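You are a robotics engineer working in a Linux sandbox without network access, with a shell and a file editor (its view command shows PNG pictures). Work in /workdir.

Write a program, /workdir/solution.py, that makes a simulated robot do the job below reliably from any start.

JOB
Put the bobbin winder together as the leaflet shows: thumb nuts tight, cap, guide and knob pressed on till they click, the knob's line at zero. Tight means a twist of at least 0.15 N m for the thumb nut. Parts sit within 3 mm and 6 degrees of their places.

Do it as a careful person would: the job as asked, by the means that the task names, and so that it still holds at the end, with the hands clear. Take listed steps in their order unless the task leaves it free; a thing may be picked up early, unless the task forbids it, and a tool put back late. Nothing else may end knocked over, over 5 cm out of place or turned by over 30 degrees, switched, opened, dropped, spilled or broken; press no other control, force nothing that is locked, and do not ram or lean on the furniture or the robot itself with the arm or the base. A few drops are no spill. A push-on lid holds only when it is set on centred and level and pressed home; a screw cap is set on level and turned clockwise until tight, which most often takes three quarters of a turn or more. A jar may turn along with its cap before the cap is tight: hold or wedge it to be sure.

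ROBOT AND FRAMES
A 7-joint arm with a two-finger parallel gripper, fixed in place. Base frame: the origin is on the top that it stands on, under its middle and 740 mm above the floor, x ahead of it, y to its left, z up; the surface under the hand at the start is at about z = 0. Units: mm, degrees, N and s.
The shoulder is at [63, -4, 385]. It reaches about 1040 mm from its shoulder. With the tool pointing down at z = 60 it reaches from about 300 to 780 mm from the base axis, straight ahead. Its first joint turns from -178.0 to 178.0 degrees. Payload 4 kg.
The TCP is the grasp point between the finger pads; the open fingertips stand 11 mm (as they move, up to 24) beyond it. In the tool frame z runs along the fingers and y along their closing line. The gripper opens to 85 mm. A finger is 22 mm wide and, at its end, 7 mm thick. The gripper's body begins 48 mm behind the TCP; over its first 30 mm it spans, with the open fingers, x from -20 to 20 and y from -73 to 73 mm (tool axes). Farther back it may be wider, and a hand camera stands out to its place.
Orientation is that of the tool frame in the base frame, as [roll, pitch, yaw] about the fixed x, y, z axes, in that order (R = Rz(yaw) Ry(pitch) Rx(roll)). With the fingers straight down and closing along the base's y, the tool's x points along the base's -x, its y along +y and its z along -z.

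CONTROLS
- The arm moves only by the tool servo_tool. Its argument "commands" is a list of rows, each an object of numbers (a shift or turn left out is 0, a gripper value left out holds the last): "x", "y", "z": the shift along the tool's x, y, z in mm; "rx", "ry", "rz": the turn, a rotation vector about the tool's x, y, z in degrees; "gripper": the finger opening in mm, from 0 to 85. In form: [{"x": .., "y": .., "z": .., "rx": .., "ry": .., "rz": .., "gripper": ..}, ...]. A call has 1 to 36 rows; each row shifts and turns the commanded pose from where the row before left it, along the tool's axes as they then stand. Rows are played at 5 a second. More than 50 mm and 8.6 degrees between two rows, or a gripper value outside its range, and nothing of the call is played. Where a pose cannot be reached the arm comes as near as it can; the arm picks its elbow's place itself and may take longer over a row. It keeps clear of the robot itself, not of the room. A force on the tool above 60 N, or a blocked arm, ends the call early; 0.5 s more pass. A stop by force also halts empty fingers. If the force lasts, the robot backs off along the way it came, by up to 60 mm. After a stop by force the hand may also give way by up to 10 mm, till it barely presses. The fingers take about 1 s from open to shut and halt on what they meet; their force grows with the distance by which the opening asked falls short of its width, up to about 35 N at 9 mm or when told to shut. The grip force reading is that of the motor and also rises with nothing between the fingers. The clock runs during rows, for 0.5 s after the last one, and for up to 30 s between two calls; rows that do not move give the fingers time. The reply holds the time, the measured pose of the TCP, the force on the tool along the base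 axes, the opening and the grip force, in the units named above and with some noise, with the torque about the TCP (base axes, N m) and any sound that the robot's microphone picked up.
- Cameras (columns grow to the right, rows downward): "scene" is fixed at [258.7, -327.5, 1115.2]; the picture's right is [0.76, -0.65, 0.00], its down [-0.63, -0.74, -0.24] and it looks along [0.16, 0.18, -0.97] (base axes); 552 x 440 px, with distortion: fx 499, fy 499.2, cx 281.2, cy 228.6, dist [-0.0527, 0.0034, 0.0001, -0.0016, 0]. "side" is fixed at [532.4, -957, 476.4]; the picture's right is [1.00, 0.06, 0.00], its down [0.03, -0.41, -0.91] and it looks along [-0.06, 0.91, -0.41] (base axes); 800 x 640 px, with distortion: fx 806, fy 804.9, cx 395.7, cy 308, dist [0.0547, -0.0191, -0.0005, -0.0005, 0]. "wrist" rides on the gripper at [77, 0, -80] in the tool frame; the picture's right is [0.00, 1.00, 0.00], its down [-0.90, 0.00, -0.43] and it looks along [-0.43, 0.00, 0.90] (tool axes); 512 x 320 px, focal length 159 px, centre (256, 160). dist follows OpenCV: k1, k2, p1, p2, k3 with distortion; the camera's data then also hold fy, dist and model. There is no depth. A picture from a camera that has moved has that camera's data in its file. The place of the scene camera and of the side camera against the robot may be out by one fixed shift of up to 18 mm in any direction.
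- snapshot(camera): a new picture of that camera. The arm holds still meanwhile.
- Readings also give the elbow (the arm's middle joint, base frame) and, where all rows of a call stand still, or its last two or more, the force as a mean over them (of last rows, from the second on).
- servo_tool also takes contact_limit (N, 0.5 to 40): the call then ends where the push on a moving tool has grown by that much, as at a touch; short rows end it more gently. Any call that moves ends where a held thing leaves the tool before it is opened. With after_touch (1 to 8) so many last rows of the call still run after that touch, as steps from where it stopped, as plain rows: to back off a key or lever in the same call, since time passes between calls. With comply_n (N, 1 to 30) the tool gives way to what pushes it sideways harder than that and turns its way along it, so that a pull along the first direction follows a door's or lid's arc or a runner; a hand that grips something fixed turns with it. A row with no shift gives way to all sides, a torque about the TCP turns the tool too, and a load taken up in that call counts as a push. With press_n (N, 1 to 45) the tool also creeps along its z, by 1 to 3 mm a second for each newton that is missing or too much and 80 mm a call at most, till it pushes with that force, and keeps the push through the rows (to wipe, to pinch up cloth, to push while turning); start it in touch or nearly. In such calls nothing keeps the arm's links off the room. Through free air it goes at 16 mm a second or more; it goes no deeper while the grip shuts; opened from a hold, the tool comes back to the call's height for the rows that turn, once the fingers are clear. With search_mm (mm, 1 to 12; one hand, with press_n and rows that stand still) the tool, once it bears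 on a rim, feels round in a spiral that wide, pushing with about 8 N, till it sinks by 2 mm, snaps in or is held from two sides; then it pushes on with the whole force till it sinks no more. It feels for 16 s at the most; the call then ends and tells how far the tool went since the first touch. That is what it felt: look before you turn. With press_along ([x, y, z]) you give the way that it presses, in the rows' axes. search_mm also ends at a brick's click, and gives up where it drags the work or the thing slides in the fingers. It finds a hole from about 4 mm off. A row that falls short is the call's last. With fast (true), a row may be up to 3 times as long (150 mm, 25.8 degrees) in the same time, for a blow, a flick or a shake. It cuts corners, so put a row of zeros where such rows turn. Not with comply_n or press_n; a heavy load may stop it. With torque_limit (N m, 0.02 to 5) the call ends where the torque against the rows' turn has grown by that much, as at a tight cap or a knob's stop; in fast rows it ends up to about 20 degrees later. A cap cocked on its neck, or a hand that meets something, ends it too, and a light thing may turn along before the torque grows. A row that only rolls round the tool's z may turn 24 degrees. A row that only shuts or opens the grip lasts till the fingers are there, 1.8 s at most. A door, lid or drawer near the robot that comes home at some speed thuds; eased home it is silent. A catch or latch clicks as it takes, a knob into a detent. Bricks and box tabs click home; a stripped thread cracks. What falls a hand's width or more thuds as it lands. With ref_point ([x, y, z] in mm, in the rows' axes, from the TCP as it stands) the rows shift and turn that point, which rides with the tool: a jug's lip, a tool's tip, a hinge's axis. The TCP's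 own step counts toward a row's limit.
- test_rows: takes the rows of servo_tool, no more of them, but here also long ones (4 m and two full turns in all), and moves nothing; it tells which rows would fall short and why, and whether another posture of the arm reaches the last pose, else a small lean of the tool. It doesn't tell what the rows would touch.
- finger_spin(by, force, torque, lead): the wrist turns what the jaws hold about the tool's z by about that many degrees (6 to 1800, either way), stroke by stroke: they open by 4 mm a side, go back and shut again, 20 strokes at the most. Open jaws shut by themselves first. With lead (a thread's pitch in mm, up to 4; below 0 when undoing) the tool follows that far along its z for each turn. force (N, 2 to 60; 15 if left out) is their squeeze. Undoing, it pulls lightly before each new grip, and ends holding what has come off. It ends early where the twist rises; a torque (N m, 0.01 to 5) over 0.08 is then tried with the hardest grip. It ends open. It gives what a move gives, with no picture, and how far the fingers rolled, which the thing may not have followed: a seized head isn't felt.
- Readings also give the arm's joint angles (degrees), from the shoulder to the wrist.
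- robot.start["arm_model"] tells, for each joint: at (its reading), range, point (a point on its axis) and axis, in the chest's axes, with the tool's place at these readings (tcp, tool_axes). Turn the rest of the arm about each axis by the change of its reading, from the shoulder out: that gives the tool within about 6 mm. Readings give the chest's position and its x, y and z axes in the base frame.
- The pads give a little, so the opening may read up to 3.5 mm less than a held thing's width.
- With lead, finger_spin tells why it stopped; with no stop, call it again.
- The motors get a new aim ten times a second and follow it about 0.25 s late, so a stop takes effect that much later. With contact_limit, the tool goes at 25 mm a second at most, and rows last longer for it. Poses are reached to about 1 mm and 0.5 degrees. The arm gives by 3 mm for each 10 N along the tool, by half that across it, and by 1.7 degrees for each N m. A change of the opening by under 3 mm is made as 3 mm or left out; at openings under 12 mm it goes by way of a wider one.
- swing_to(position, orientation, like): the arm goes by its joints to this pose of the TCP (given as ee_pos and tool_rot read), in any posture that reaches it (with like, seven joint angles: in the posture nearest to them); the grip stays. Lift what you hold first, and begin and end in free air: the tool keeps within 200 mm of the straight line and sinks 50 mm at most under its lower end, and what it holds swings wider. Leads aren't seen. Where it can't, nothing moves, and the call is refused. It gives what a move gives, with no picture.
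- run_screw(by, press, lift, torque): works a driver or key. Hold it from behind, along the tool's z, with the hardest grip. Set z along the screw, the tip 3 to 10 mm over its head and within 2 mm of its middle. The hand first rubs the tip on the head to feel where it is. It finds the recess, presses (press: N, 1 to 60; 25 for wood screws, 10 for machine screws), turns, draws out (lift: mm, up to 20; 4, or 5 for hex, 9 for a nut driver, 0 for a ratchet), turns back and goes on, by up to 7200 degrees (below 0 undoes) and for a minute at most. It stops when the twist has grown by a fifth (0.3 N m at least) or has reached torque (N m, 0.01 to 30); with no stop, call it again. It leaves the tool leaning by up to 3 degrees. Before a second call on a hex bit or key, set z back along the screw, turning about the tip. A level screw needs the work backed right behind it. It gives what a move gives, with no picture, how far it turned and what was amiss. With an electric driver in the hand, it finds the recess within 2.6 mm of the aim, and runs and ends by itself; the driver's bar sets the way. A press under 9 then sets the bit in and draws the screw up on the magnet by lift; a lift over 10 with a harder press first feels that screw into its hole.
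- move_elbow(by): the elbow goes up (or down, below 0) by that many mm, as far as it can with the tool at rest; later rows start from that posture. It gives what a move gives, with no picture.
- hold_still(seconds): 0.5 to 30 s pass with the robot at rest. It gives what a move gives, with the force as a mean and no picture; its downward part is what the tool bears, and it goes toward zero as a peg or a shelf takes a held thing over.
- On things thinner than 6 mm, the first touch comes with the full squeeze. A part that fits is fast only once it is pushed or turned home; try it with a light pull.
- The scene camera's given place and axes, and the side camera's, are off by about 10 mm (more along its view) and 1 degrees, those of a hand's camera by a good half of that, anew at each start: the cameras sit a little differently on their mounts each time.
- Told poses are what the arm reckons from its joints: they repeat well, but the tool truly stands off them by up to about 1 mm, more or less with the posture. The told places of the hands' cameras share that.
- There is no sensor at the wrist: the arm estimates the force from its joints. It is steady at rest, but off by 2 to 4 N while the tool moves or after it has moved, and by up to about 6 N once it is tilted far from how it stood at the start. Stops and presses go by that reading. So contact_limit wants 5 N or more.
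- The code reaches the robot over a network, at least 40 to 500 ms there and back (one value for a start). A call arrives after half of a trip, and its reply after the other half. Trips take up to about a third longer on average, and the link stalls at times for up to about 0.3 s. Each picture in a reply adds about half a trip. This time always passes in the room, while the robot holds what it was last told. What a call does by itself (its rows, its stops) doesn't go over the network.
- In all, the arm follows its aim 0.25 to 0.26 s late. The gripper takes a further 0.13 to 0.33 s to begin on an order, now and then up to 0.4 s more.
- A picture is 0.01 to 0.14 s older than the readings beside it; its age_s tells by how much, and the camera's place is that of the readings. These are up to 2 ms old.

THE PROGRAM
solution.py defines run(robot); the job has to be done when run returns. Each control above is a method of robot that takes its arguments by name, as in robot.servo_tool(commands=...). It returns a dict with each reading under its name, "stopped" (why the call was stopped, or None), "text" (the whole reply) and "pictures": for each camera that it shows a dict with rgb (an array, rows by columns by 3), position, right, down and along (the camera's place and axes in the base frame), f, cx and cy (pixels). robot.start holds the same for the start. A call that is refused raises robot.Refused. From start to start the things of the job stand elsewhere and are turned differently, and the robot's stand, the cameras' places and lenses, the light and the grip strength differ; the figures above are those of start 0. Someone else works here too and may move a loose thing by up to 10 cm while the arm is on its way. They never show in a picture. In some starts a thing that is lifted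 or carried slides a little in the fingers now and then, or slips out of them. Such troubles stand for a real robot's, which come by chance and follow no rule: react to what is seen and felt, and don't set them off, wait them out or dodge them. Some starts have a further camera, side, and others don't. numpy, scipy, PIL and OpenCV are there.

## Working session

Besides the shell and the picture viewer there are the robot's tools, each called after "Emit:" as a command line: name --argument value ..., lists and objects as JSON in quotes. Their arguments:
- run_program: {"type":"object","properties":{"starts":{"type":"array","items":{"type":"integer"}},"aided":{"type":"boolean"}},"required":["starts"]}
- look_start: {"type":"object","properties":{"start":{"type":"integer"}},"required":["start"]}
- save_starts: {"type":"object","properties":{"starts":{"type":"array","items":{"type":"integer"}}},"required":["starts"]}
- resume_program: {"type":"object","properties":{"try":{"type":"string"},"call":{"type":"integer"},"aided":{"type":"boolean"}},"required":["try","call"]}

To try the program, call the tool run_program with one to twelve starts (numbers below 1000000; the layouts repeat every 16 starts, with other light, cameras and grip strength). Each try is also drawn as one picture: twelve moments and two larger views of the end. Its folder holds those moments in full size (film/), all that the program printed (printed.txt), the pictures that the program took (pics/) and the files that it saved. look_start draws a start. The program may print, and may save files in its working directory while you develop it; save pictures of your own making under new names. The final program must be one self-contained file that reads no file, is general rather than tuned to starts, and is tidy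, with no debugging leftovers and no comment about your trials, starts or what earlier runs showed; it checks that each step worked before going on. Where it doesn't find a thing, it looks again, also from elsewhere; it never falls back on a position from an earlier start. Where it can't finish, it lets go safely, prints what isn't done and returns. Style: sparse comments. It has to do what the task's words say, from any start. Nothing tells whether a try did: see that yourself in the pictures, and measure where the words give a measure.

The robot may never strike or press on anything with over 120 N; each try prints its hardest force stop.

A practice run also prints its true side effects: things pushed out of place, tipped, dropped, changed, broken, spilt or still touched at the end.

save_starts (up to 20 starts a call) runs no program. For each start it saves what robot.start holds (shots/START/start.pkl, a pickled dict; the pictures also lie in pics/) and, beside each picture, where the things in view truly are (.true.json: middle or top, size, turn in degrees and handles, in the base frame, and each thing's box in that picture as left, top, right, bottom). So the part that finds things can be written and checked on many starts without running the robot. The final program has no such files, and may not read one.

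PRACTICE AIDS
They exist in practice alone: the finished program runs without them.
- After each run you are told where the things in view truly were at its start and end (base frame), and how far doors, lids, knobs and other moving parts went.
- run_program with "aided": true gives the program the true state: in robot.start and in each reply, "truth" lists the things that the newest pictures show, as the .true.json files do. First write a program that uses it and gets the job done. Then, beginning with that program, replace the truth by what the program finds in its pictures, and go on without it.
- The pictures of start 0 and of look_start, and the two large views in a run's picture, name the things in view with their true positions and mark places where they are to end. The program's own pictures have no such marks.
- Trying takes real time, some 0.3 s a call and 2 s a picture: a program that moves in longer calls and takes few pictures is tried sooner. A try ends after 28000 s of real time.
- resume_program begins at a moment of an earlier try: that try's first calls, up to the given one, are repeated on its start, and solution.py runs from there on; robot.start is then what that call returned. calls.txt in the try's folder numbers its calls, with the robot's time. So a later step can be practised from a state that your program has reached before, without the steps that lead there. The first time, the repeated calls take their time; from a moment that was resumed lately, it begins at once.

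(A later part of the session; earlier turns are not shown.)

Emit:
run_program --starts '[277,278,279,280,281,282,283,284,285,286,287,288]'

```text
start 277: the program ran to its end; ended at 1745 s after 770 calls; force stops 0; side effects: none; picture: runs/064_start277/film.png
truly, at the start (base frame, mm): winder housing middle [486.0, -62.0, 58.0], turned 124.0 degrees; tension base middle [426.0, 157.0, 5.0], turned 66.0 degrees; felt washer middle [269.0, 282.0, 26.0], turned -44.0 degrees; tension disc middle [226.0, 323.0, 26.0], turned -44.0 degrees; tension disc middle [313.0, 241.0, 26.0], turned -44.0 degrees; felt washer middle [356.0, 199.0, 26.0], turned -44.0 degrees; tension spring middle [383.0, 279.0, 8.0], turned 18.0 degrees; stop lever middle [509.0, -380.0, 5.0], turned 86.0 degrees; drive collar middle [599.0, 20.0, 5.0], turned -77.0 degrees; empty bobbin middle [374.0, -335.0, 6.0], turned -115.0 degrees; felt pad middle [323.0, 97.0, 5.0], turned 55.0 degrees; cone holder middle [232.0, 219.0, 21.0], turned -173.0 degrees; quilting thread cone middle [25.0, 325.0, 50.0], turned 19.0 degrees; square mast middle [189.0, 358.0, 89.0], turned -44.0 degrees; eyelet bar middle [727.0, -199.0, 14.0], turned 109.0 degrees; thumb nut middle [178.0, 74.0, 7.0], turned -49.0 degrees
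truly, at the end (base frame, mm): winder housing middle [486.0, -62.0, 58.0], turned 124.0 degrees; felt washer middle [511.0, -35.0, 74.0], turned -102.0 degrees; tension disc middle [511.0, -36.0, 71.0], turned -59.0 degrees; tension disc middle [510.0, -36.0, 68.0], turned -101.0 degrees; felt washer middle [510.0, -36.0, 65.0], turned -87.0 degrees; tension spring middle [511.0, -36.0, 84.0], turned -24.0 degrees; stop lever middle [417.0, 13.0, 69.0], turned 33.0 degrees; drive collar middle [465.0, 37.0, 59.0], turned -58.0 degrees; empty bobbin middle [465.0, 37.0, 70.0], turned -66.0 degrees; felt pad middle [510.0, -156.0, 59.0], turned 32.0 degrees; cone holder middle [510.0, -157.0, 84.0], turned 113.0 degrees; quilting thread cone middle [511.0, -157.0, 113.0], turned 8.0 degrees; square mast middle [474.0, -103.0, 129.0], turned -146.0 degrees; eyelet bar middle [474.0, -103.0, 198.0], turned 123.0 degrees; thumb nut middle [511.0, -36.0, 99.0], turned 23.0 degrees; thumb nut middle [400.0, 1.0, 81.0], turned -166.0 degrees
The bobbin winder is assembled.

start 278: the program ran to its end; ended at 1929 s after 967 calls; force stops 0; side effects: none; picture: runs/064_start278/film.png
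truly, at the start (base frame, mm): winder housing middle [613.0, -87.0, 58.0], turned 127.0 degrees; tension base middle [324.0, 316.0, 5.0], turned -138.0 degrees; felt washer middle [286.0, 258.0, 26.0], turned -45.0 degrees; tension disc middle [244.0, 301.0, 26.0], turned -45.0 degrees; tension disc middle [329.0, 216.0, 26.0], turned -45.0 degrees; felt washer middle [371.0, 173.0, 26.0], turned -45.0 degrees; tension spring middle [137.0, 257.0, 8.0], turned -86.0 degrees; stop lever middle [423.0, -332.0, 5.0], turned -80.0 degrees; drive collar middle [536.0, 91.0, 5.0], turned -37.0 degrees; empty bobbin middle [440.0, -270.0, 6.0], turned -113.0 degrees; felt pad middle [372.0, 68.0, 5.0], turned -143.0 degrees; cone holder middle [203.0, 5.0, 21.0], turned -163.0 degrees; quilting thread cone middle [63.0, 284.0, 50.0], turned 76.0 degrees; square mast middle [208.0, 336.0, 89.0], turned -45.0 degrees; eyelet bar middle [699.0, -437.0, 14.0], turned -121.0 degrees; thumb nut middle [290.0, 22.0, 7.0], turned 59.0 degrees
truly, at the end (base frame, mm): winder housing middle [613.0, -87.0, 58.0], turned 127.0 degrees; tension base middle [638.0, -60.0, 59.0], turned -85.0 degrees; felt washer middle [637.0, -60.0, 74.0], turned -97.0 degrees; tension disc middle [638.0, -59.0, 71.0], turned -53.0 degrees; tension disc middle [637.0, -59.0, 68.0], turned -99.0 degrees; felt washer middle [637.0, -60.0, 65.0], turned -83.0 degrees; tension spring middle [637.0, -59.0, 84.0], turned 106.0 degrees; stop lever middle [541.0, -17.0, 69.0], turned 37.0 degrees; drive collar middle [587.0, 10.0, 59.0], turned -147.0 degrees; empty bobbin middle [588.0, 11.0, 70.0], turned 180.0 degrees; felt pad middle [642.0, -180.0, 59.0], turned 128.0 degrees; cone holder middle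 [642.0, -179.0, 84.0], turned -125.0 degrees; quilting thread cone middle [642.0, -179.0, 113.0], turned 173.0 degrees; square mast middle [604.0, -128.0, 129.0], turned 37.0 degrees; eyelet bar middle [603.0, -128.0, 198.0], turned -53.0 degrees; thumb nut middle [524.0, -29.0, 81.0], turned 30.0 degrees
The bobbin winder is assembled.

start 279: the program ran to its end; ended at 1709 s after 808 calls; force stops 0; side effects: none; picture: runs/064_start279/film.png
truly, at the start (base frame, mm): winder housing middle [444.0, 320.0, 58.0], turned -92.0 degrees; tension base middle [558.0, 326.0, 5.0], turned -63.0 degrees; felt washer middle [764.0, 120.0, 26.0], turned -177.0 degrees; tension disc middle [823.0, 123.0, 26.0], turned -177.0 degrees; tension disc middle [704.0, 117.0, 26.0], turned -177.0 degrees; felt washer middle [644.0, 114.0, 26.0], turned -177.0 degrees; tension spring middle [687.0, 25.0, 8.0], turned -47.0 degrees; stop lever middle [2.0, 260.0, 5.0], turned 180.0 degrees; drive collar middle [322.0, 245.0, 5.0], turned 95.0 degrees; empty bobbin middle [283.0, 379.0, 6.0], turned -76.0 degrees; felt pad middle [506.0, 75.0, 5.0], turned -88.0 degrees; cone holder middle [821.0, 328.0, 21.0], turned -102.0 degrees; quilting thread cone middle [608.0, 226.0, 50.0], turned 15.0 degrees; square mast middle [873.0, 126.0, 89.0], turned -177.0 degrees; eyelet bar middle [233.0, 145.0, 14.0], turned -135.0 degrees; thumb nut middle [679.0, 265.0, 7.0], turned 179.0 degrees
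truly, at the end (base frame, mm): winder housing middle [444.0, 320.0, 58.0], turned -92.0 degrees; tension base middle [408.0, 314.0, 59.0], turned 10.0 degrees; felt washer middle [408.0, 313.0, 74.0], turned -18.0 degrees; tension disc middle [407.0, 313.0, 71.0], turned 73.0 degrees; tension disc middle [408.0, 314.0, 68.0], turned -92.0 degrees; felt washer middle [407.0, 313.0, 65.0], turned -92.0 degrees; tension spring middle [407.0, 313.0, 84.0], turned -35.0 degrees; stop lever middle [455.0, 219.0, 69.0], turned 178.0 degrees; drive collar middle [402.0, 227.0, 59.0], turned 106.0 degrees; empty bobbin middle [402.0, 227.0, 70.0], turned 42.0 degrees; felt pad middle [480.0, 411.0, 59.0], turned 90.0 degrees; cone holder middle [480.0, 410.0, 84.0], turned 30.0 degrees; quilting thread cone middle [479.0, 411.0, 113.0], turned 133.0 degrees; square mast middle [476.0, 345.0, 129.0], turned -92.0 degrees; eyelet bar middle [476.0, 345.0, 198.0], turned -92.0 degrees; thumb nut middle [476.0, 218.0, 81.0], turned 171.0 degrees
The bobbin winder is assembled.

start 280: the program ran to its end; ended at 1641 s after 762 calls; force stops 0; side effects: none; picture: runs/064_start280/film.png
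truly, at the start (base frame, mm): winder housing middle [496.0, -124.0, 58.0], turned 46.0 degrees; tension base middle [255.0, -204.0, 5.0], turned 118.0 degrees; felt washer middle [286.0, 187.0, 26.0], turned -45.0 degrees; tension disc middle [244.0, 230.0, 26.0], turned -45.0 degrees; tension disc middle [329.0, 145.0, 26.0], turned -45.0 degrees; felt washer middle [371.0, 103.0, 26.0], turned -45.0 degrees; tension spring middle [438.0, 3.0, 8.0], turned -111.0 degrees; stop lever middle [391.0, -29.0, 5.0], turned 126.0 degrees; drive collar middle [592.0, -351.0, 5.0], turned -156.0 degrees; empty bobbin middle [319.0, -345.0, 6.0], turned -88.0 degrees; felt pad middle [191.0, -61.0, 5.0], turned 84.0 degrees; cone holder middle [506.0, 38.0, 21.0], turned -74.0 degrees; quilting thread cone middle [329.0, 405.0, 50.0], turned -79.0 degrees; square mast middle [208.0, 265.0, 89.0], turned -45.0 degrees; eyelet bar middle [808.0, -201.0, 14.0], turned 161.0 degrees; thumb nut middle [202.0, 105.0, 7.0], turned 137.0 degrees
truly, at the end (base frame, mm): winder housing middle [496.0, -124.0, 58.0], turned 46.0 degrees; tension base middle [527.0, -144.0, 59.0], turned 150.0 degrees; felt washer middle [527.0, -144.0, 74.0], turned -105.0 degrees; tension disc middle [528.0, -144.0, 71.0], turned -59.0 degrees; tension disc middle [527.0, -144.0, 68.0], turned -89.0 degrees; felt washer middle [528.0, -143.0, 65.0], turned -74.0 degrees; stop lever middle [555.0, -42.0, 69.0], turned -45.0 degrees; drive collar middle [589.0, -83.0, 59.0], turned -96.0 degrees; empty bobbin middle [589.0, -83.0, 70.0], turned -178.0 degrees; felt pad middle [409.0, -168.0, 59.0], turned 82.0 degrees; cone holder middle [409.0, -167.0, 84.0], turned 32.0 degrees; quilting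 thread cone middle [409.0, -168.0, 113.0], turned 101.0 degrees; square mast middle [454.0, -121.0, 129.0], turned -135.0 degrees; eyelet bar middle [454.0, -121.0, 198.0], turned 46.0 degrees; thumb nut middle [540.0, -27.0, 81.0], turned 86.0 degrees; thumb nut middle [527.0, -143.0, 99.0], turned 48.0 degrees
The bobbin winder is assembled.

start 281: the program ran to its end; ended at 1652 s after 774 calls; force stops 0; side effects: none; picture: runs/064_start281/film.png
truly, at the start (base frame, mm): winder housing middle [414.0, -39.0, 58.0], turned -45.0 degrees; tension base middle [513.0, 45.0, 5.0], turned 130.0 degrees; felt washer middle [289.0, 266.0, 26.0], turned -46.0 degrees; tension disc middle [247.0, 309.0, 26.0], turned -46.0 degrees; tension disc middle [331.0, 223.0, 26.0], turned -46.0 degrees; felt washer middle [373.0, 180.0, 26.0], turned -46.0 degrees; tension spring middle [224.0, -106.0, 8.0], turned 36.0 degrees; stop lever middle [308.0, -172.0, 5.0], turned 160.0 degrees; drive collar middle [603.0, -50.0, 5.0], turned 133.0 degrees; empty bobbin middle [499.0, -198.0, 6.0], turned -128.0 degrees; felt pad middle [397.0, 302.0, 5.0], turned 148.0 degrees; cone holder middle [286.0, 114.0, 21.0], turned -157.0 degrees; quilting thread cone middle [173.0, 255.0, 50.0], turned -21.0 degrees; square mast middle [213.0, 345.0, 89.0], turned -46.0 degrees; eyelet bar middle [769.0, -310.0, 14.0], turned 66.0 degrees; thumb nut middle [201.0, -47.0, 7.0], turned -170.0 degrees
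truly, at the end (base frame, mm): winder housing middle [414.0, -39.0, 58.0], turned -45.0 degrees; tension base middle [394.0, -70.0, 59.0], turned 116.0 degrees; felt washer middle [394.0, -70.0, 74.0], turned -106.0 degrees; tension disc middle [395.0, -70.0, 71.0], turned -60.0 degrees; tension disc middle [394.0, -70.0, 68.0], turned -106.0 degrees; felt washer middle [394.0, -70.0, 65.0], turned -94.0 degrees; tension spring middle [395.0, -70.0, 84.0], turned 51.0 degrees; stop lever middle [495.0, -98.0, 69.0], turned -135.0 degrees; drive collar middle [453.0, -133.0, 59.0], turned 153.0 degrees; empty bobbin middle [453.0, -133.0, 70.0], turned -17.0 degrees; felt pad middle [371.0, 49.0, 59.0], turned 107.0 degrees; cone holder middle [372.0, 49.0, 84.0], turned -173.0 degrees; quilting thread cone middle [372.0, 49.0, 113.0], turned -126.0 degrees; square mast middle [417.0, 3.0, 129.0], turned 45.0 degrees; eyelet bar middle [417.0, 3.0, 198.0], turned 135.0 degrees; thumb nut middle [394.0, -70.0, 99.0], turned 163.0 degrees
The bobbin winder is assembled.

start 282: the program ran to its end; ended at 1614 s after 765 calls; force stops 0; side effects: none; picture: runs/064_start282/film.png
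truly, at the start (base frame, mm): winder housing middle [268.0, -164.0, 58.0], turned -92.0 degrees; tension base middle [131.0, -251.0, 5.0], turned -113.0 degrees; felt washer middle [430.0, 203.0, 26.0], turned -84.0 degrees; tension disc middle [424.0, 262.0, 26.0], turned -84.0 degrees; tension disc middle [435.0, 143.0, 26.0], turned -84.0 degrees; felt washer middle [441.0, 83.0, 26.0], turned -84.0 degrees; tension spring middle [132.0, -58.0, 8.0], turned -53.0 degrees; stop lever middle [87.0, -174.0, 5.0], turned 76.0 degrees; drive collar middle [425.0, -30.0, 5.0], turned -62.0 degrees; empty bobbin middle [273.0, -399.0, 6.0], turned -135.0 degrees; felt pad middle [225.0, 64.0, 5.0], turned 148.0 degrees; cone holder middle [351.0, 18.0, 21.0], turned -178.0 degrees; quilting thread cone middle [222.0, 242.0, 50.0], turned -74.0 degrees; square mast middle [419.0, 312.0, 89.0], turned -84.0 degrees; eyelet bar middle [404.0, -200.0, 14.0], turned -80.0 degrees; thumb nut middle [348.0, 254.0, 7.0], turned 94.0 degrees
truly, at the end (base frame, mm): winder housing middle [268.0, -164.0, 58.0], turned -92.0 degrees; tension base middle [232.0, -171.0, 59.0], turned -57.0 degrees; felt washer middle [231.0, -170.0, 74.0], turned -152.0 degrees; tension disc middle [231.0, -171.0, 71.0], turned -91.0 degrees; tension disc middle [231.0, -171.0, 68.0], turned -151.0 degrees; felt washer middle [231.0, -170.0, 65.0], turned -137.0 degrees; tension spring middle [231.0, -171.0, 84.0], turned -36.0 degrees; stop lever middle [279.0, -264.0, 69.0], turned 178.0 degrees; drive collar middle [226.0, -257.0, 59.0], turned -95.0 degrees; empty bobbin middle [226.0, -256.0, 70.0], turned -137.0 degrees; felt pad middle [303.0, -73.0, 59.0], turned 118.0 degrees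; cone holder middle [303.0, -73.0, 84.0], turned 165.0 degrees; quilting thread cone middle [303.0, -73.0, 113.0], turned -151.0 degrees; square mast middle [301.0, -138.0, 129.0], turned -92.0 degrees; eyelet bar middle [301.0, -138.0, 198.0], turned -92.0 degrees; thumb nut middle [299.0, -265.0, 81.0], turned -155.0 degrees
The bobbin winder is assembled.

start 283: the program ran to its end; ended at 1908 s after 913 calls; force stops 0; side effects: none; picture: runs/064_start283/film.png
truly, at the start (base frame, mm): winder housing middle [451.0, 55.0, 58.0], turned -59.0 degrees; tension base middle [268.0, 140.0, 5.0], turned 76.0 degrees; felt washer middle [232.0, 299.0, 26.0], turned -48.0 degrees; tension disc middle [192.0, 344.0, 26.0], turned -48.0 degrees; tension disc middle [272.0, 255.0, 26.0], turned -48.0 degrees; felt washer middle [312.0, 210.0, 26.0], turned -48.0 degrees; tension spring middle [10.0, 436.0, 8.0], turned 128.0 degrees; stop lever middle [336.0, -148.0, 5.0], turned -175.0 degrees; drive collar middle [571.0, -245.0, 5.0], turned 4.0 degrees; empty bobbin middle [413.0, -206.0, 6.0], turned 35.0 degrees; felt pad middle [166.0, -85.0, 5.0], turned 150.0 degrees; cone holder middle [297.0, 344.0, 21.0], turned -139.0 degrees; quilting thread cone middle [7.0, 269.0, 50.0], turned -23.0 degrees; square mast middle [158.0, 381.0, 89.0], turned -48.0 degrees; eyelet bar middle [710.0, -42.0, 14.0], turned -12.0 degrees; thumb nut middle [158.0, 223.0, 7.0], turned -20.0 degrees
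truly, at the end (base frame, mm): winder housing middle [451.0, 55.0, 58.0], turned -59.0 degrees; tension base middle [424.0, 29.0, 59.0], turned 46.0 degrees; felt washer middle [424.0, 29.0, 74.0], turned -104.0 degrees; tension disc middle [425.0, 30.0, 71.0], turned -44.0 degrees; tension disc middle [425.0, 30.0, 68.0], turned -104.0 degrees; felt washer middle [424.0, 29.0, 65.0], turned -89.0 degrees; tension spring middle [425.0, 30.0, 84.0], turned 114.0 degrees; stop lever middle [517.0, -22.0, 69.0], turned -148.0 degrees; drive collar middle [467.0, -45.0, 59.0], turned -115.0 degrees; empty bobbin middle [467.0, -45.0, 70.0], turned 52.0 degrees; felt pad middle [430.0, 151.0, 59.0], turned -163.0 degrees; cone holder middle [430.0, 150.0, 84.0], turned -41.0 degrees; quilting thread cone middle [428.0, 150.0, 113.0], turned -157.0 degrees; square mast middle [464.0, 95.0, 129.0], turned 31.0 degrees; eyelet bar middle [464.0, 94.0, 198.0], turned -59.0 degrees; thumb nut middle [424.0, 29.0, 99.0], turned -120.0 degrees
The bobbin winder is assembled.

start 284: the program ran to its end; ended at 1657 s after 816 calls; force stops 0; side effects: none; picture: runs/064_start284/film.png
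truly, at the start (base frame, mm): winder housing middle [438.0, -64.0, 58.0], turned 71.0 degrees; tension base middle [446.0, 364.0, 5.0], turned -159.0 degrees; felt washer middle [251.0, 294.0, 26.0], turned -45.0 degrees; tension disc middle [208.0, 336.0, 26.0], turned -45.0 degrees; tension disc middle [293.0, 251.0, 26.0], turned -45.0 degrees; felt washer middle [336.0, 209.0, 26.0], turned -45.0 degrees; tension spring middle [188.0, 195.0, 8.0], turned -97.0 degrees; stop lever middle [626.0, -135.0, 5.0], turned -99.0 degrees; drive collar middle [585.0, -382.0, 5.0], turned 91.0 degrees; empty bobbin middle [324.0, -259.0, 6.0], turned 9.0 degrees; felt pad middle [240.0, 54.0, 5.0], turned -41.0 degrees; cone holder middle [83.0, 379.0, 21.0], turned 146.0 degrees; quilting thread cone middle [278.0, 478.0, 50.0], turned -75.0 degrees; square mast middle [173.0, 371.0, 89.0], turned -45.0 degrees; eyelet bar middle [724.0, -211.0, 14.0], turned -9.0 degrees; thumb nut middle [130.0, 297.0, 7.0], turned 25.0 degrees
truly, at the end (base frame, mm): winder housing middle [437.0, -64.0, 58.0], turned 70.0 degrees; tension base middle [473.0, -69.0, 59.0], turned -14.0 degrees; felt washer middle [473.0, -69.0, 74.0], turned -111.0 degrees; tension disc middle [473.0, -69.0, 71.0], turned -51.0 degrees; tension disc middle [474.0, -69.0, 68.0], turned -93.0 degrees; felt washer middle [474.0, -68.0, 65.0], turned -80.0 degrees; tension spring middle [473.0, -69.0, 84.0], turned -162.0 degrees; stop lever middle [456.0, 35.0, 69.0], turned -20.0 degrees; drive collar middle [503.0, 11.0, 59.0], turned 100.0 degrees; empty bobbin middle [504.0, 12.0, 70.0], turned 49.0 degrees; felt pad middle [376.0, -140.0, 59.0], turned -73.0 degrees; cone holder middle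 [376.0, -140.0, 84.0], turned -69.0 degrees; quilting thread cone middle [375.0, -140.0, 113.0], turned -169.0 degrees; square mast middle [398.0, -79.0, 129.0], turned 159.0 degrees; eyelet bar middle [398.0, -78.0, 198.0], turned -110.0 degrees; thumb nut middle [436.0, 42.0, 81.0], turned 116.0 degrees
The bobbin winder is assembled.

start 285: the program ran to its end; ended at 1615 s after 785 calls; force stops 0; side effects: none; picture: runs/064_start285/film.png
truly, at the start (base frame, mm): winder housing middle [177.0, -438.0, 58.0], turned 8.0 degrees; tension base middle [561.0, -40.0, 5.0], turned -108.0 degrees; felt washer middle [375.0, 34.0, 26.0], turned -88.0 degrees; tension disc middle [373.0, 94.0, 26.0], turned -88.0 degrees; tension disc middle [377.0, -25.0, 26.0], turned -88.0 degrees; felt washer middle [379.0, -85.0, 26.0], turned -88.0 degrees; tension spring middle [79.0, -317.0, 8.0], turned -160.0 degrees; stop lever middle [222.0, -560.0, 5.0], turned -165.0 degrees; drive collar middle [321.0, -255.0, 5.0], turned -82.0 degrees; empty bobbin middle [145.0, -580.0, 6.0], turned -130.0 degrees; felt pad middle [248.0, -245.0, 5.0], turned 125.0 degrees; cone holder middle [266.0, 207.0, 21.0], turned 56.0 degrees; quilting thread cone middle [456.0, 163.0, 50.0], turned -176.0 degrees; square mast middle [371.0, 144.0, 89.0], turned -88.0 degrees; eyelet bar middle [431.0, -526.0, 14.0], turned 94.0 degrees; thumb nut middle [403.0, -185.0, 7.0], turned 34.0 degrees
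truly, at the end (base frame, mm): winder housing middle [177.0, -437.0, 58.0], turned 9.0 degrees; tension base middle [191.0, -472.0, 59.0], turned 95.0 degrees; felt washer middle [191.0, -472.0, 74.0], turned -171.0 degrees; tension disc middle [190.0, -472.0, 71.0], turned -126.0 degrees; tension disc middle [191.0, -472.0, 68.0], turned -172.0 degrees; felt washer middle [190.0, -472.0, 65.0], turned -157.0 degrees; tension spring middle [190.0, -472.0, 84.0], turned 118.0 degrees; stop lever middle [274.0, -407.0, 69.0], turned -82.0 degrees; drive collar middle [276.0, -462.0, 59.0], turned -105.0 degrees; empty bobbin middle [275.0, -461.0, 70.0], turned -47.0 degrees; felt pad middle [81.0, -420.0, 59.0], turned 61.0 degrees; cone holder middle [81.0, -420.0, 84.0], turned 49.0 degrees; quilting thread cone middle [79.0, -420.0, 113.0], turned 57.0 degrees; square mast middle [146.0, -410.0, 129.0], turned -171.0 degrees; eyelet bar middle [146.0, -410.0, 198.0], turned 9.0 degrees; thumb nut middle [190.0, -472.0, 99.0], turned -54.0 degrees
The bobbin winder is assembled.

start 286: the program ran to its end; ended at 1609 s after 781 calls; force stops 0; side effects: none; picture: runs/064_start286/film.png
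truly, at the start (base frame, mm): winder housing middle [520.0, -115.0, 58.0], turned 125.0 degrees; tension base middle [186.0, 164.0, 5.0], turned 138.0 degrees; felt washer middle [322.0, 223.0, 26.0], turned -45.0 degrees; tension disc middle [279.0, 265.0, 26.0], turned -45.0 degrees; tension disc middle [364.0, 180.0, 26.0], turned -45.0 degrees; felt washer middle [407.0, 138.0, 26.0], turned -45.0 degrees; tension spring middle [205.0, 238.0, 8.0], turned 69.0 degrees; stop lever middle [351.0, -212.0, 5.0], turned 81.0 degrees; drive collar middle [336.0, -126.0, 5.0], turned -148.0 degrees; empty bobbin middle [458.0, -304.0, 6.0], turned -90.0 degrees; felt pad middle [377.0, 304.0, 5.0], turned -84.0 degrees; cone holder middle [344.0, 1.0, 21.0], turned -177.0 degrees; quilting thread cone middle [464.0, 357.0, 50.0], turned -113.0 degrees; square mast middle [244.0, 301.0, 89.0], turned -45.0 degrees; eyelet bar middle [768.0, -256.0, 14.0], turned -40.0 degrees; thumb nut middle [224.0, 3.0, 7.0], turned 52.0 degrees
truly, at the end (base frame, mm): winder housing middle [520.0, -114.0, 58.0], turned 125.0 degrees; tension base middle [545.0, -88.0, 59.0], turned -54.0 degrees; felt washer middle [545.0, -87.0, 74.0], turned -101.0 degrees; tension disc middle [545.0, -88.0, 71.0], turned -56.0 degrees; tension disc middle [544.0, -88.0, 68.0], turned -86.0 degrees; felt washer middle [544.0, -88.0, 65.0], turned -71.0 degrees; tension spring middle [545.0, -87.0, 84.0], turned -75.0 degrees; stop lever middle [450.0, -41.0, 69.0], turned 35.0 degrees; drive collar middle [497.0, -16.0, 59.0], turned -127.0 degrees; empty bobbin middle [497.0, -15.0, 70.0], turned -115.0 degrees; felt pad middle [546.0, -208.0, 59.0], turned -115.0 degrees; cone holder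 middle [546.0, -209.0, 84.0], turned 158.0 degrees; quilting thread cone middle [546.0, -208.0, 113.0], turned 148.0 degrees; square mast middle [509.0, -155.0, 129.0], turned 125.0 degrees; eyelet bar middle [509.0, -155.0, 198.0], turned -55.0 degrees; thumb nut middle [545.0, -87.0, 99.0], turned -12.0 degrees
The bobbin winder is assembled.

start 287: the program ran to its end; ended at 1838 s after 864 calls; force stops 0; side effects: none; picture: runs/064_start287/film.png
truly, at the start (base frame, mm): winder housing middle [156.0, -243.0, 58.0], turned -178.0 degrees; tension base middle [340.0, -305.0, 5.0], turned 85.0 degrees; felt washer middle [368.0, 62.0, 26.0], turned -89.0 degrees; tension disc middle [368.0, 122.0, 26.0], turned -89.0 degrees; tension disc middle [369.0, 2.0, 26.0], turned -89.0 degrees; felt washer middle [370.0, -58.0, 26.0], turned -89.0 degrees; tension spring middle [466.0, -38.0, 8.0], turned 87.0 degrees; stop lever middle [382.0, -455.0, 5.0], turned 59.0 degrees; drive collar middle [216.0, -409.0, 5.0], turned 28.0 degrees; empty bobbin middle [40.0, -479.0, 6.0], turned 52.0 degrees; felt pad middle [360.0, -200.0, 5.0], turned 115.0 degrees; cone holder middle [219.0, -103.0, 21.0], turned -27.0 degrees; quilting thread cone middle [277.0, 130.0, 50.0], turned -93.0 degrees; square mast middle [367.0, 172.0, 89.0], turned -89.0 degrees; eyelet bar middle [401.0, -663.0, 14.0], turned -18.0 degrees; thumb nut middle [285.0, -49.0, 7.0], turned 88.0 degrees
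truly, at the end (base frame, mm): winder housing middle [159.0, -238.0, 58.0], turned 180.0 degrees; tension base middle [151.0, -203.0, 59.0], turned 55.0 degrees; felt washer middle [151.0, -203.0, 74.0], turned -180.0 degrees; tension disc middle [151.0, -203.0, 71.0], turned -120.0 degrees; tension disc middle [151.0, -203.0, 68.0], turned -165.0 degrees; felt washer middle [152.0, -203.0, 65.0], turned -151.0 degrees; tension spring middle [151.0, -202.0, 84.0], turned -6.0 degrees; stop lever middle [59.0, -254.0, 69.0], turned 90.0 degrees; drive collar middle [65.0, -200.0, 59.0], turned 14.0 degrees; empty bobbin middle [65.0, -201.0, 70.0], turned 52.0 degrees; felt pad middle [251.0, -270.0, 59.0], turned 125.0 degrees; cone holder middle [252.0, -271.0, 84.0], turned -86.0 degrees; quilting thread cone middle [251.0, -270.0, 113.0], turned -108.0 degrees; square mast middle [186.0, -271.0, 129.0], turned -180.0 degrees; eyelet bar middle [186.0, -271.0, 198.0], turned 0.0 degrees; thumb nut middle [59.0, -274.0, 81.0], turned -8.0 degrees
The bobbin winder is assembled.

start 288: the program ran to its end; ended at 1684 s after 772 calls; force stops 0; side effects: none; picture: runs/064_start288/film.png
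truly, at the start (base frame, mm): winder housing middle [469.0, -42.0, 58.0], turned -60.0 degrees; tension base middle [259.0, 50.0, 5.0], turned 10.0 degrees; felt washer middle [308.0, 298.0, 26.0], turned -48.0 degrees; tension disc middle [268.0, 343.0, 26.0], turned -48.0 degrees; tension disc middle [348.0, 254.0, 26.0], turned -48.0 degrees; felt washer middle [388.0, 210.0, 26.0], turned -48.0 degrees; tension spring middle [93.0, 229.0, 8.0], turned -38.0 degrees; stop lever middle [390.0, -186.0, 5.0], turned 74.0 degrees; drive collar middle [645.0, -422.0, 5.0], turned 98.0 degrees; empty bobbin middle [566.0, -261.0, 6.0], turned -62.0 degrees; felt pad middle [216.0, -55.0, 5.0], turned -105.0 degrees; cone holder middle [227.0, 459.0, 21.0], turned -94.0 degrees; quilting thread cone middle [195.0, 274.0, 50.0], turned 43.0 degrees; square mast middle [234.0, 380.0, 89.0], turned -48.0 degrees; eyelet bar middle [643.0, -13.0, 14.0], turned -55.0 degrees; thumb nut middle [237.0, 193.0, 7.0], turned 100.0 degrees
truly, at the end (base frame, mm): winder housing middle [469.0, -42.0, 58.0], turned -60.0 degrees; tension base middle [443.0, -67.0, 59.0], turned -34.0 degrees; felt washer middle [443.0, -67.0, 74.0], turned -120.0 degrees; tension disc middle [443.0, -67.0, 71.0], turned -60.0 degrees; tension disc middle [442.0, -67.0, 68.0], turned -105.0 degrees; felt washer middle [443.0, -68.0, 65.0], turned -92.0 degrees; tension spring middle [442.0, -67.0, 84.0], turned -142.0 degrees; stop lever middle [534.0, -121.0, 69.0], turned -149.0 degrees; drive collar middle [484.0, -142.0, 59.0], turned -6.0 degrees; empty bobbin middle [484.0, -143.0, 70.0], turned -121.0 degrees; felt pad middle [451.0, 53.0, 59.0], turned -74.0 degrees; cone holder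 middle [451.0, 53.0, 84.0], turned 86.0 degrees; quilting thread cone middle [450.0, 54.0, 113.0], turned -1.0 degrees; square mast middle [484.0, -3.0, 129.0], turned -150.0 degrees; eyelet bar middle [484.0, -3.0, 198.0], turned 120.0 degrees; thumb nut middle [442.0, -67.0, 99.0], turned 18.0 degrees
The bobbin winder is assembled.
```

```bash
cd /workdir && cat ks.py | head -30; OMP_NUM_THREADS=1 timeout 200 python ks.py '064_*'; cat kf.py; cat kg.py; cat kh.py
```

```text
import sys,glob
for run in sorted(glob.glob('/workdir/runs/'+sys.argv[1])):
    L=[l.split() for l in open(run+'/calls.txt')]; T=[float(l[1]) for l in L]; N=[l[3] for l in L]
    lost=[T[i] for i in range(1,len(L)-2) if N[i-1:i+3]==['servo_tool','hold_still','hold_still','snapshot'] and T[i]-T[i-1]>=1.95]
    print(run[-12:],'lost at',lost,'spins',N.count('finger_spin'),'end',T[-1])
064_start277 lost at [] spins 6 end 1745.3
064_start278 lost at [1716.0] spins 6 end 1929.3
064_start279 lost at [] spins 6 end 1709.1
064_start280 lost at [] spins 6 end 1640.7
064_start281 lost at [] spins 6 end 1651.5
064_start282 lost at [] spins 6 end 1614.4
064_start283 lost at [958.6, 1563.2] spins 6 end 1908.1
064_start284 lost at [1406.4] spins 7 end 1656.7
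064_start285 lost at [] spins 6 end 1615.4
064_start286 lost at [] spins 7 end 1609.1
064_start287 lost at [] spins 10 end 1838.2
064_start288 lost at [] spins 6 end 1684.0
"""kf.py RUNGLOB: offline check of final-build runs from their pictures: knob line, and fit of cap, guide, knob, nuts"""
import sys,glob,json,re
exec(open('/workdir/final_a.py').read())
CAM=frame([77,0,-80],Rotation.from_matrix(np.array([[0,1,0],[-.9,0,-.43],[-.43,0,.9]]).T).as_matrix())
def pics(run):
    out=[]
    for f in sorted(glob.glob(run+'/pics/*_wrist.json'),key=lambda f:int(f.split('/')[-1].split('_')[0])):
        p=json.load(open(f)); p['rgb']=cv2.imread(f[:-4]+'png')[...,::-1]; out.append(p)
    return out
rows=[]
for run in sorted(glob.glob('/workdir/runs/'+sys.argv[1])):
    P=pics(run); wood=wood_tint(tint_of(P[0]['rgb']))
    mk=lambda p,m,g=85: View(p,CAM,m,camera_pose(p)@inv(CAM),g,wood)
    V=[mk(p,np.eye(4)) for p in P[:26]]
    high=[v for v in V[1:] if v.tool[2,3]>330]
    outline=hull(np.vstack([wood_seen(v) for v in high])); H=find_housing(high,outline)
    close=[v for v in V if norm(v.eye-apply(H,DECK*UP))<240][:7]
    mount,H=calibrate(close,H,np.eye(4))
    late=[mk(p,mount,40) for p in P[-45:]]
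    parts=[(s.kind.shape,H@s.seat) for s in STEPS]
    # the last views of the finished winder
    res=[];ims=[]
    top=lambda H:apply(H,[*KNOB_PIN,72.6])
    cand=[v for v in late if v.shows(top(H)+level_grid(14,7),shrink=0).all() and norm(v.eye-top(H))<330]
    got=[]
    for v in sorted(cand,key=lambda v:v.grain(top(H))*norm(v.eye-top(H))/(v.eye-top(H))[2]):
        h,q=refine([v],HOUSING,H,(1.5,1.5,.6,0,0,.5),parts[:14],step=2,pivot=HOUSING.middle)
        x,y=np.meshgrid(np.arange(-26,26,.3),np.arange(26,-26,-.3))
        im=sample(v.rgb,v.project(apply(h,np.stack([x+KNOB_PIN[0],y+KNOB_PIN[1],0*x+72.6],-1)))); g=im.mean(-1)
        zone=(x>-11)&(x<-2.5)&(abs(y)<5); w=np.maximum(g-(g[zone].max()+np.percentile(g[zone],20))/2,0)*zone
        cols=w.sum(0)>0
        if cols.sum()>18 and np.median(g[np.hypot(x,y)<11])<0.7*g[zone].max() and g[np.hypot(x,y)<11].std()<45:
            yc=(w*y).sum(0)[cols]/w.sum(0)[cols]; res.append(f"{np.degrees(np.arctan(np.polyfit(x[0][cols],yc,1)[0])):.1f}@{v.grain(top(h)):.1f}")
            ims.append(np.clip(im[...,::-1],0,255).astype(np.uint8).copy())
        if len(ims)==4: break
    while len(ims)<4: ims.append(np.zeros((174,174,3),np.uint8))
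    cv2.putText(ims[0],run[-3:],(2,14),0,.5,(0,255,255),1)
    rows.append(np.hstack([cv2.resize(i,(174,174)) for i in ims]))
    print(run.split('/')[-1],'housing',H[:3,3].round(),round(heading(H[:,0])),'line',' '.join(res),flush=True)
if len(rows)%2: rows.append(rows[0]*0)
cv2.imwrite('/workdir/v/a.png',np.vstack([np.hstack(rows[i:i+2]) for i in range(0,len(rows),2)]))
"""kg.py RUNGLOB: fitted heights of cap, guide, knob and nuts in the last pictures of final-build runs"""
import sys
src=open('/workdir/kf.py').read(); exec(src[:src.index('rows=[]')])
ims=[]
for run in sorted(glob.glob('/workdir/runs/'+sys.argv[1])):
    P=pics(run); wood=wood_tint(tint_of(P[0]['rgb']))
    mk=lambda p,m,g=85: View(p,CAM,m,camera_pose(p)@inv(CAM),g,wood)
    V=[mk(p,np.eye(4)) for p in P[:26]]
    high=[v for v in V[1:] if v.tool[2,3]>330]
    outline=hull(np.vstack([wood_seen(v) for v in high])); H=find_housing(high,outline)
    close=[v for v in V if norm(v.eye-apply(H,DECK*UP))<240][:7]
    mount,H=calibrate(close,H,np.eye(4))
    late=[mk(p,mount,50) for p in P[-30:]]
    late=[v for v in late if norm(v.eye-apply(H,DECK*UP))<330]
    H=refine(late[-8:],HOUSING,H,(1.5,1.5,.3,0,0,.5),[(s.kind.shape,H@s.seat) for s in STEPS[:17]],step=2,pivot=HOUSING.middle)[0]
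    out=[]
    for i in (6,9,11,12,13):
        s=STEPS[i]; others=[(HOUSING,H)]+[(t.kind.shape,H@t.seat) for t in STEPS[:17] if t is not s]
        seat=H@s.seat; c=apply(seat,s.kind.centre)
        vs=sorted([v for v in late if v.shows(apply(seat,s.kind.core)+3*UP,others[1:],shrink=0).mean()>.6],key=lambda v:v.grain(c))[:6]
        p=best_shift(vs,s.kind.shape,seat,np.arange(-3,12,.5)[:,None]*UP,others)[0]
        p,q=refine(vs,s.kind.shape,p,(.7,.7,1.5,0,0,0),others)
        out.append(f"{s.kind.name} {(inv(seat)@p)[2,3]:+.1f} q{q:.2f}")
    print(run[-3:],' | '.join(out),flush=True)
    pts=apply(H,[[*GUIDE_PIN,75],[*SPINDLE,88],[*PIVOT,85],[*KNOB_PIN,70],[*STUD,100]])
    v=max(late,key=lambda v:v.shows(pts,shrink=0).sum()-v.grain(pts.mean(0))*1.5)
    u=v.project(pts.mean(0)); im=cv2.getRectSubPix(v.rgb[...,::-1].astype(np.uint8),(230,170),tuple(map(float,u)))
    im=cv2.resize(im,None,fx=1.6,fy=1.6,interpolation=cv2.INTER_CUBIC); cv2.putText(im,run[-3:],(2,14),0,.5,(0,255,255),1); ims.append(im)
while len(ims)%4: ims.append(ims[0]*0)
cv2.imwrite('/workdir/v/a.png',np.vstack([np.hstack(ims[i:i+4]) for i in range(0,len(ims),4)]))
"""kh.py RUNGLOB: guide height from the best side views taken after it was fitted"""
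import sys
src=open('/workdir/kf.py').read(); exec(src[:src.index('rows=[]')])
rows=[]
for run in sorted(glob.glob('/workdir/runs/'+sys.argv[1])):
    P=pics(run); wood=wood_tint(tint_of(P[0]['rgb']))
    mk=lambda p,m,g=85: View(p,CAM,m,camera_pose(p)@inv(CAM),g,wood)
    V=[mk(p,np.eye(4)) for p in P[:26]]
    high=[v for v in V[1:] if v.tool[2,3]>330]
    outline=hull(np.vstack([wood_seen(v) for v in high])); H=find_housing(high,outline)
    close=[v for v in V if norm(v.eye-apply(H,DECK*UP))<240][:7]
    mount,H=calibrate(close,H,np.eye(4))
    late=[mk(p,mount,45) for p in P[-52:]]
    s=STEPS[12]; parts=[(t.kind.shape,H@t.seat) for t in STEPS[:17] if t is not s]; c=apply(H@s.seat,s.kind.centre)
    side=lambda v:norm((v.eye-c)[:2])/norm(v.eye-c)
    vs=sorted([v for v in late if v.shows(apply(H@s.seat,s.kind.shape.corners),parts,shrink=0).mean()>.95],key=lambda v:v.grain(c)/side(v))[:6]
    ims=[];out=[]
    for v in vs:
        h=refine([v],HOUSING,H,(1.5,1.5,.6,0,0,.5),parts,step=2,pivot=HOUSING.middle)[0]; seat=h@s.seat
        p=best_shift([v],s.kind.shape,seat,np.arange(-3,12,.5)[:,None]*UP,[(HOUSING,h)])[0]
        p,q=refine([v],s.kind.shape,p,(.3,.3,1.5,0,0,0),[(HOUSING,h)]); out.append(f"{(inv(seat)@p)[2,3]:+.1f} q{q:.2f} g{v.grain(c)/side(v):.1f}")
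        u=v.project(c); im=cv2.resize(cv2.getRectSubPix(v.rgb[...,::-1].astype(np.uint8),(56,56),tuple(map(float,u))),None,fx=4,fy=4,interpolation=cv2.INTER_CUBIC)
        for x in (Outline(v,s.kind.shape,seat,step=2).pixels(seat)-u+27.5)*4+1.5: cv2.circle(im,tuple(map(int,x.round())),1,(0,0,255),-1)
        ims.append(im)
    while len(ims)<6: ims.append(np.zeros((224,224,3),np.uint8))
    rows.append(np.hstack(ims)); print(run[-3:],out)
cv2.imwrite('/workdir/v/a.png',np.vstack(rows))
```

```bash
cd /workdir && export OMP_NUM_THREADS=1; (sed 's#v/a.png#v/kg.png#' kg.py > kg2.py; timeout 500 python kg2.py '064_*' > v/kg.txt 2>&1 &) ; timeout 500 python kf.py '064_*'; sleep 20; cat v/kg.txt
```

```text
064_start277 housing [485. -63.  -0.] 123 line -0.7@0.7 -1.5@0.9 -1.0@0.8 -0.3@0.9
064_start278 housing [613. -87.   0.] 127 line -1.0@1.0 -1.7@1.2 -0.6@1.3 -0.1@1.3
064_start279 housing [443. 320.  -0.] -92 line -0.5@0.7 9.7@0.8 0.5@0.9 -0.6@1.1
064_start280 housing [ 496. -126.    0.] 46 line 0.3@0.8 -0.4@0.7 -0.9@0.8 -1.0@0.9
064_start281 housing [413. -38.   0.] -45 line -1.5@1.0 0.3@1.0 -0.0@1.0 0.3@1.5
064_start282 housing [ 268. -164.   -0.] -92 line 0.1@0.9 0.2@1.0 -0.5@1.2 0.5@1.2
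064_start283 housing [451.  55.   0.] -59 line -0.2@0.7 -0.1@1.1 0.2@1.1 -0.3@0.9
064_start284 housing [438. -64.   0.] 70 line 0.8@0.7 0.2@0.7 -0.3@0.8 -0.3@0.8
064_start285 housing [ 177. -439.   -0.] 9 line -0.5@0.5 -0.3@0.7 -0.8@0.9 -0.6@0.9
064_start286 housing [ 520. -114.   -0.] 125 line 0.7@0.7 -0.1@0.9 1.0@1.1 0.4@1.2
064_start287 housing [ 156. -244.   -0.] -178 line -2.8@1.2 -4.8@1.5 1.0@1.6 -2.5@1.0
064_start288 housing [468. -42.   0.] -60 line -1.2@0.7 -1.2@1.0 -1.4@1.1 -0.9@1.1
277 nut -0.1 q0.69 | cap -0.0 q0.75 | nut -0.3 q0.74 | guide +1.0 q0.47 | knob +0.8 q0.82
278 nut -0.9 q0.69 | cap +0.7 q0.67 | nut +0.2 q0.70 | guide +1.1 q0.45 | knob +1.3 q0.86
279 nut -0.1 q0.74 | cap +0.2 q0.79 | nut +0.4 q0.75 | guide +0.1 q0.59 | knob +1.0 q0.79
280 nut -0.3 q0.72 | cap -0.7 q0.71 | nut -0.3 q0.72 | guide +1.2 q0.29 | knob +0.8 q0.82
281 nut +0.0 q0.64 | cap +0.0 q0.81 | nut -0.9 q0.52 | guide +0.3 q0.72 | knob +0.4 q0.79
282 nut +0.1 q0.62 | cap +0.2 q0.84 | nut +0.1 q0.60 | guide -0.1 q0.69 | knob +0.6 q0.78
283 nut -0.6 q0.62 | cap -1.1 q0.70 | nut -0.2 q0.58 | guide -0.2 q0.63 | knob +0.1 q0.72
284 nut -0.4 q0.64 | cap +0.5 q0.71 | nut -0.6 q0.73 | guide -0.1 q0.60 | knob +0.4 q0.79
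285 nut -0.5 q0.61 | cap +0.1 q0.64 | nut +0.7 q0.74 | guide +0.7 q0.35 | knob +0.5 q0.76
286 nut -0.7 q0.62 | cap +0.8 q0.75 | nut +0.4 q0.64 | guide +0.4 q0.47 | knob +0.3 q0.74
287 nut -0.0 q0.67 | cap +0.9 q0.70 | nut +0.4 q0.77 | guide +0.7 q0.45 | knob +0.7 q0.75
288 nut -0.6 q0.59 | cap -0.5 q0.72 | nut +0.1 q0.56 | guide -0.3 q0.48 | knob +2.0 q0.78
```

View /workdir/v/a.png

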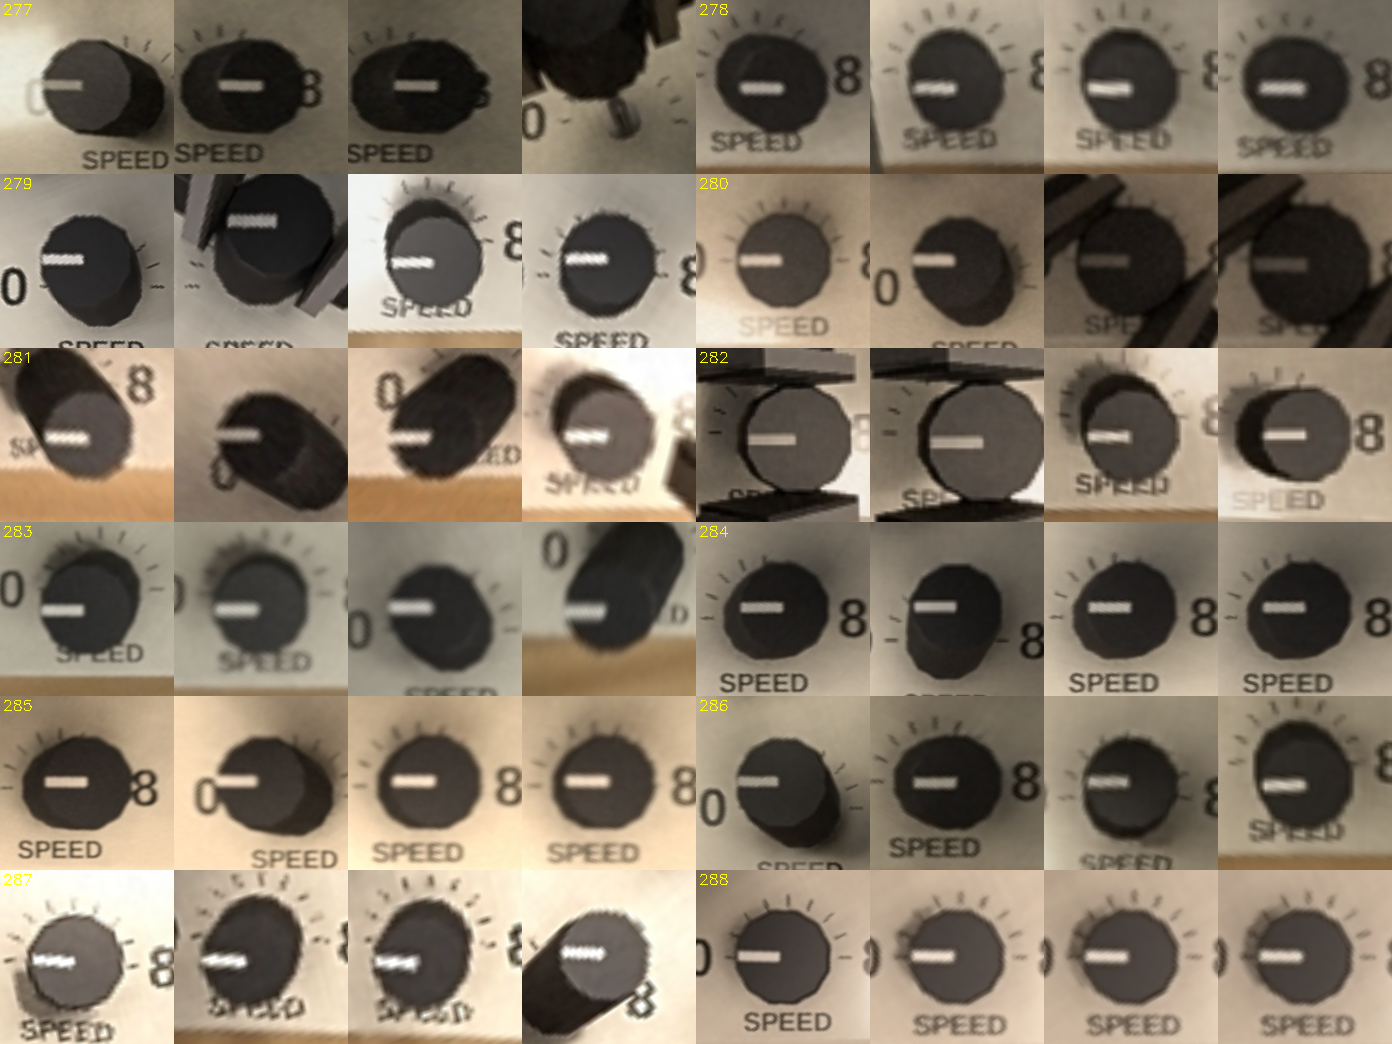

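View /workdir/v/kg.png

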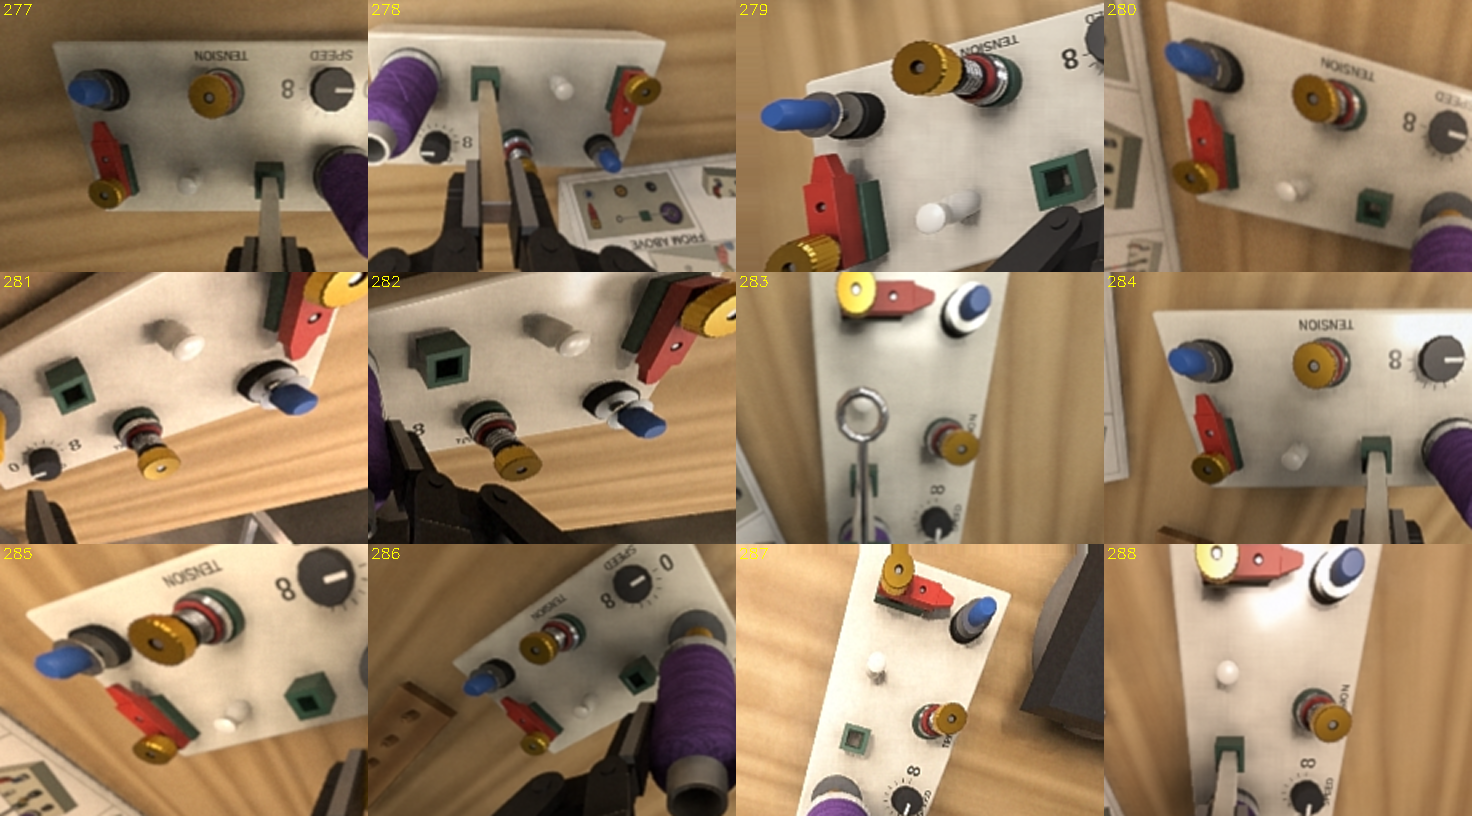

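```bash
cd /workdir && cmp solution.py runs/064_start288/solution.py && echo same && python - <<'EOF'
import ast,re,collections
s=open('solution.py').read(); t=ast.parse(s)
words=collections.Counter(re.findall(r'[A-Za-z_]\w*',s))
defs=[n.name for n in ast.walk(t) if isinstance(n,(ast.FunctionDef,ast.ClassDef))]
tops=[x.id for n in t.body if isinstance(n,ast.Assign) for tg in n.targets for x in ast.walk(tg) if isinstance(x,ast.Name)]
imps=[(a.asname or a.name) for n in t.body if isinstance(n,(ast.Import,ast.ImportFrom)) for a in n.names]
print('unused',[d for d in defs+tops+imps if words[d]<2])
for f in ast.walk(t):
    if isinstance(f,ast.FunctionDef):
        st={n.id for n in ast.walk(f) if isinstance(n,ast.Name) and isinstance(n.ctx,ast.Store)}
        ld={n.id for n in ast.walk(f) if isinstance(n,ast.Name) and isinstance(n.ctx,ast.Load)}
        if st-ld-{'_'}: print('unused local',f.name,st-ld-{'_'})
print(imps)
EOF
grep -n "^\s*#" solution.py | grep -v -- "-----" ; head -12 solution.py
```

```text
same
unused []
['collections', 'copy', 'functools', 'itertools', 're', 'cv2', 'np', 'least_squares', 'linear_sum_assignment', 'cKDTree', 'Rotation', 'siegelslopes']
803:        # The black collar has much the same outline as the bobbin that goes on it.
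810:        # Sheen turns black to grey.
876:    # Colour cannot tell which way round a part lies; its ends have to.
1107:        # The very tips are meant to come close to whatever bears a part.
1208:        # The arm lands with some scatter, which is not to be carried into the next rows.
1442:        # Glare bleaches any colour, so a later view may prove a part to be something else.
1504:        # The rack tells the turn of what it holds better than their own outlines do.
1508:        # The mast mirrors what is round it; only the fingers can tell that it has left the rack.
1625:        # A part that is lost may have fallen on to its pin.
1739:        # A part is hard to tell from its twin on the pin, so it is sought there only if it fell close by.
1975:        # Tilted far back, the camera no longer sees the line on the knob in the fingers.
2026:        # A short grasp reaches farther under the stand's plate.
2227:        # The fingers ride over a thin ring that lies flat, unless they are held down.
2348:            # Squeezed felt binds on the pin; eased, it slides down by itself.
"""Assembles the bobbin winder in the order of its leaflet.

Parts are found by fitting their outlines to the hand camera's pictures. Lengths are in mm, angles
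in degrees, and poses are 4 x 4 matrices in the base frame unless their name says otherwise.
"""
import collections
import copy
import functools
import itertools
import re

import cv2
```

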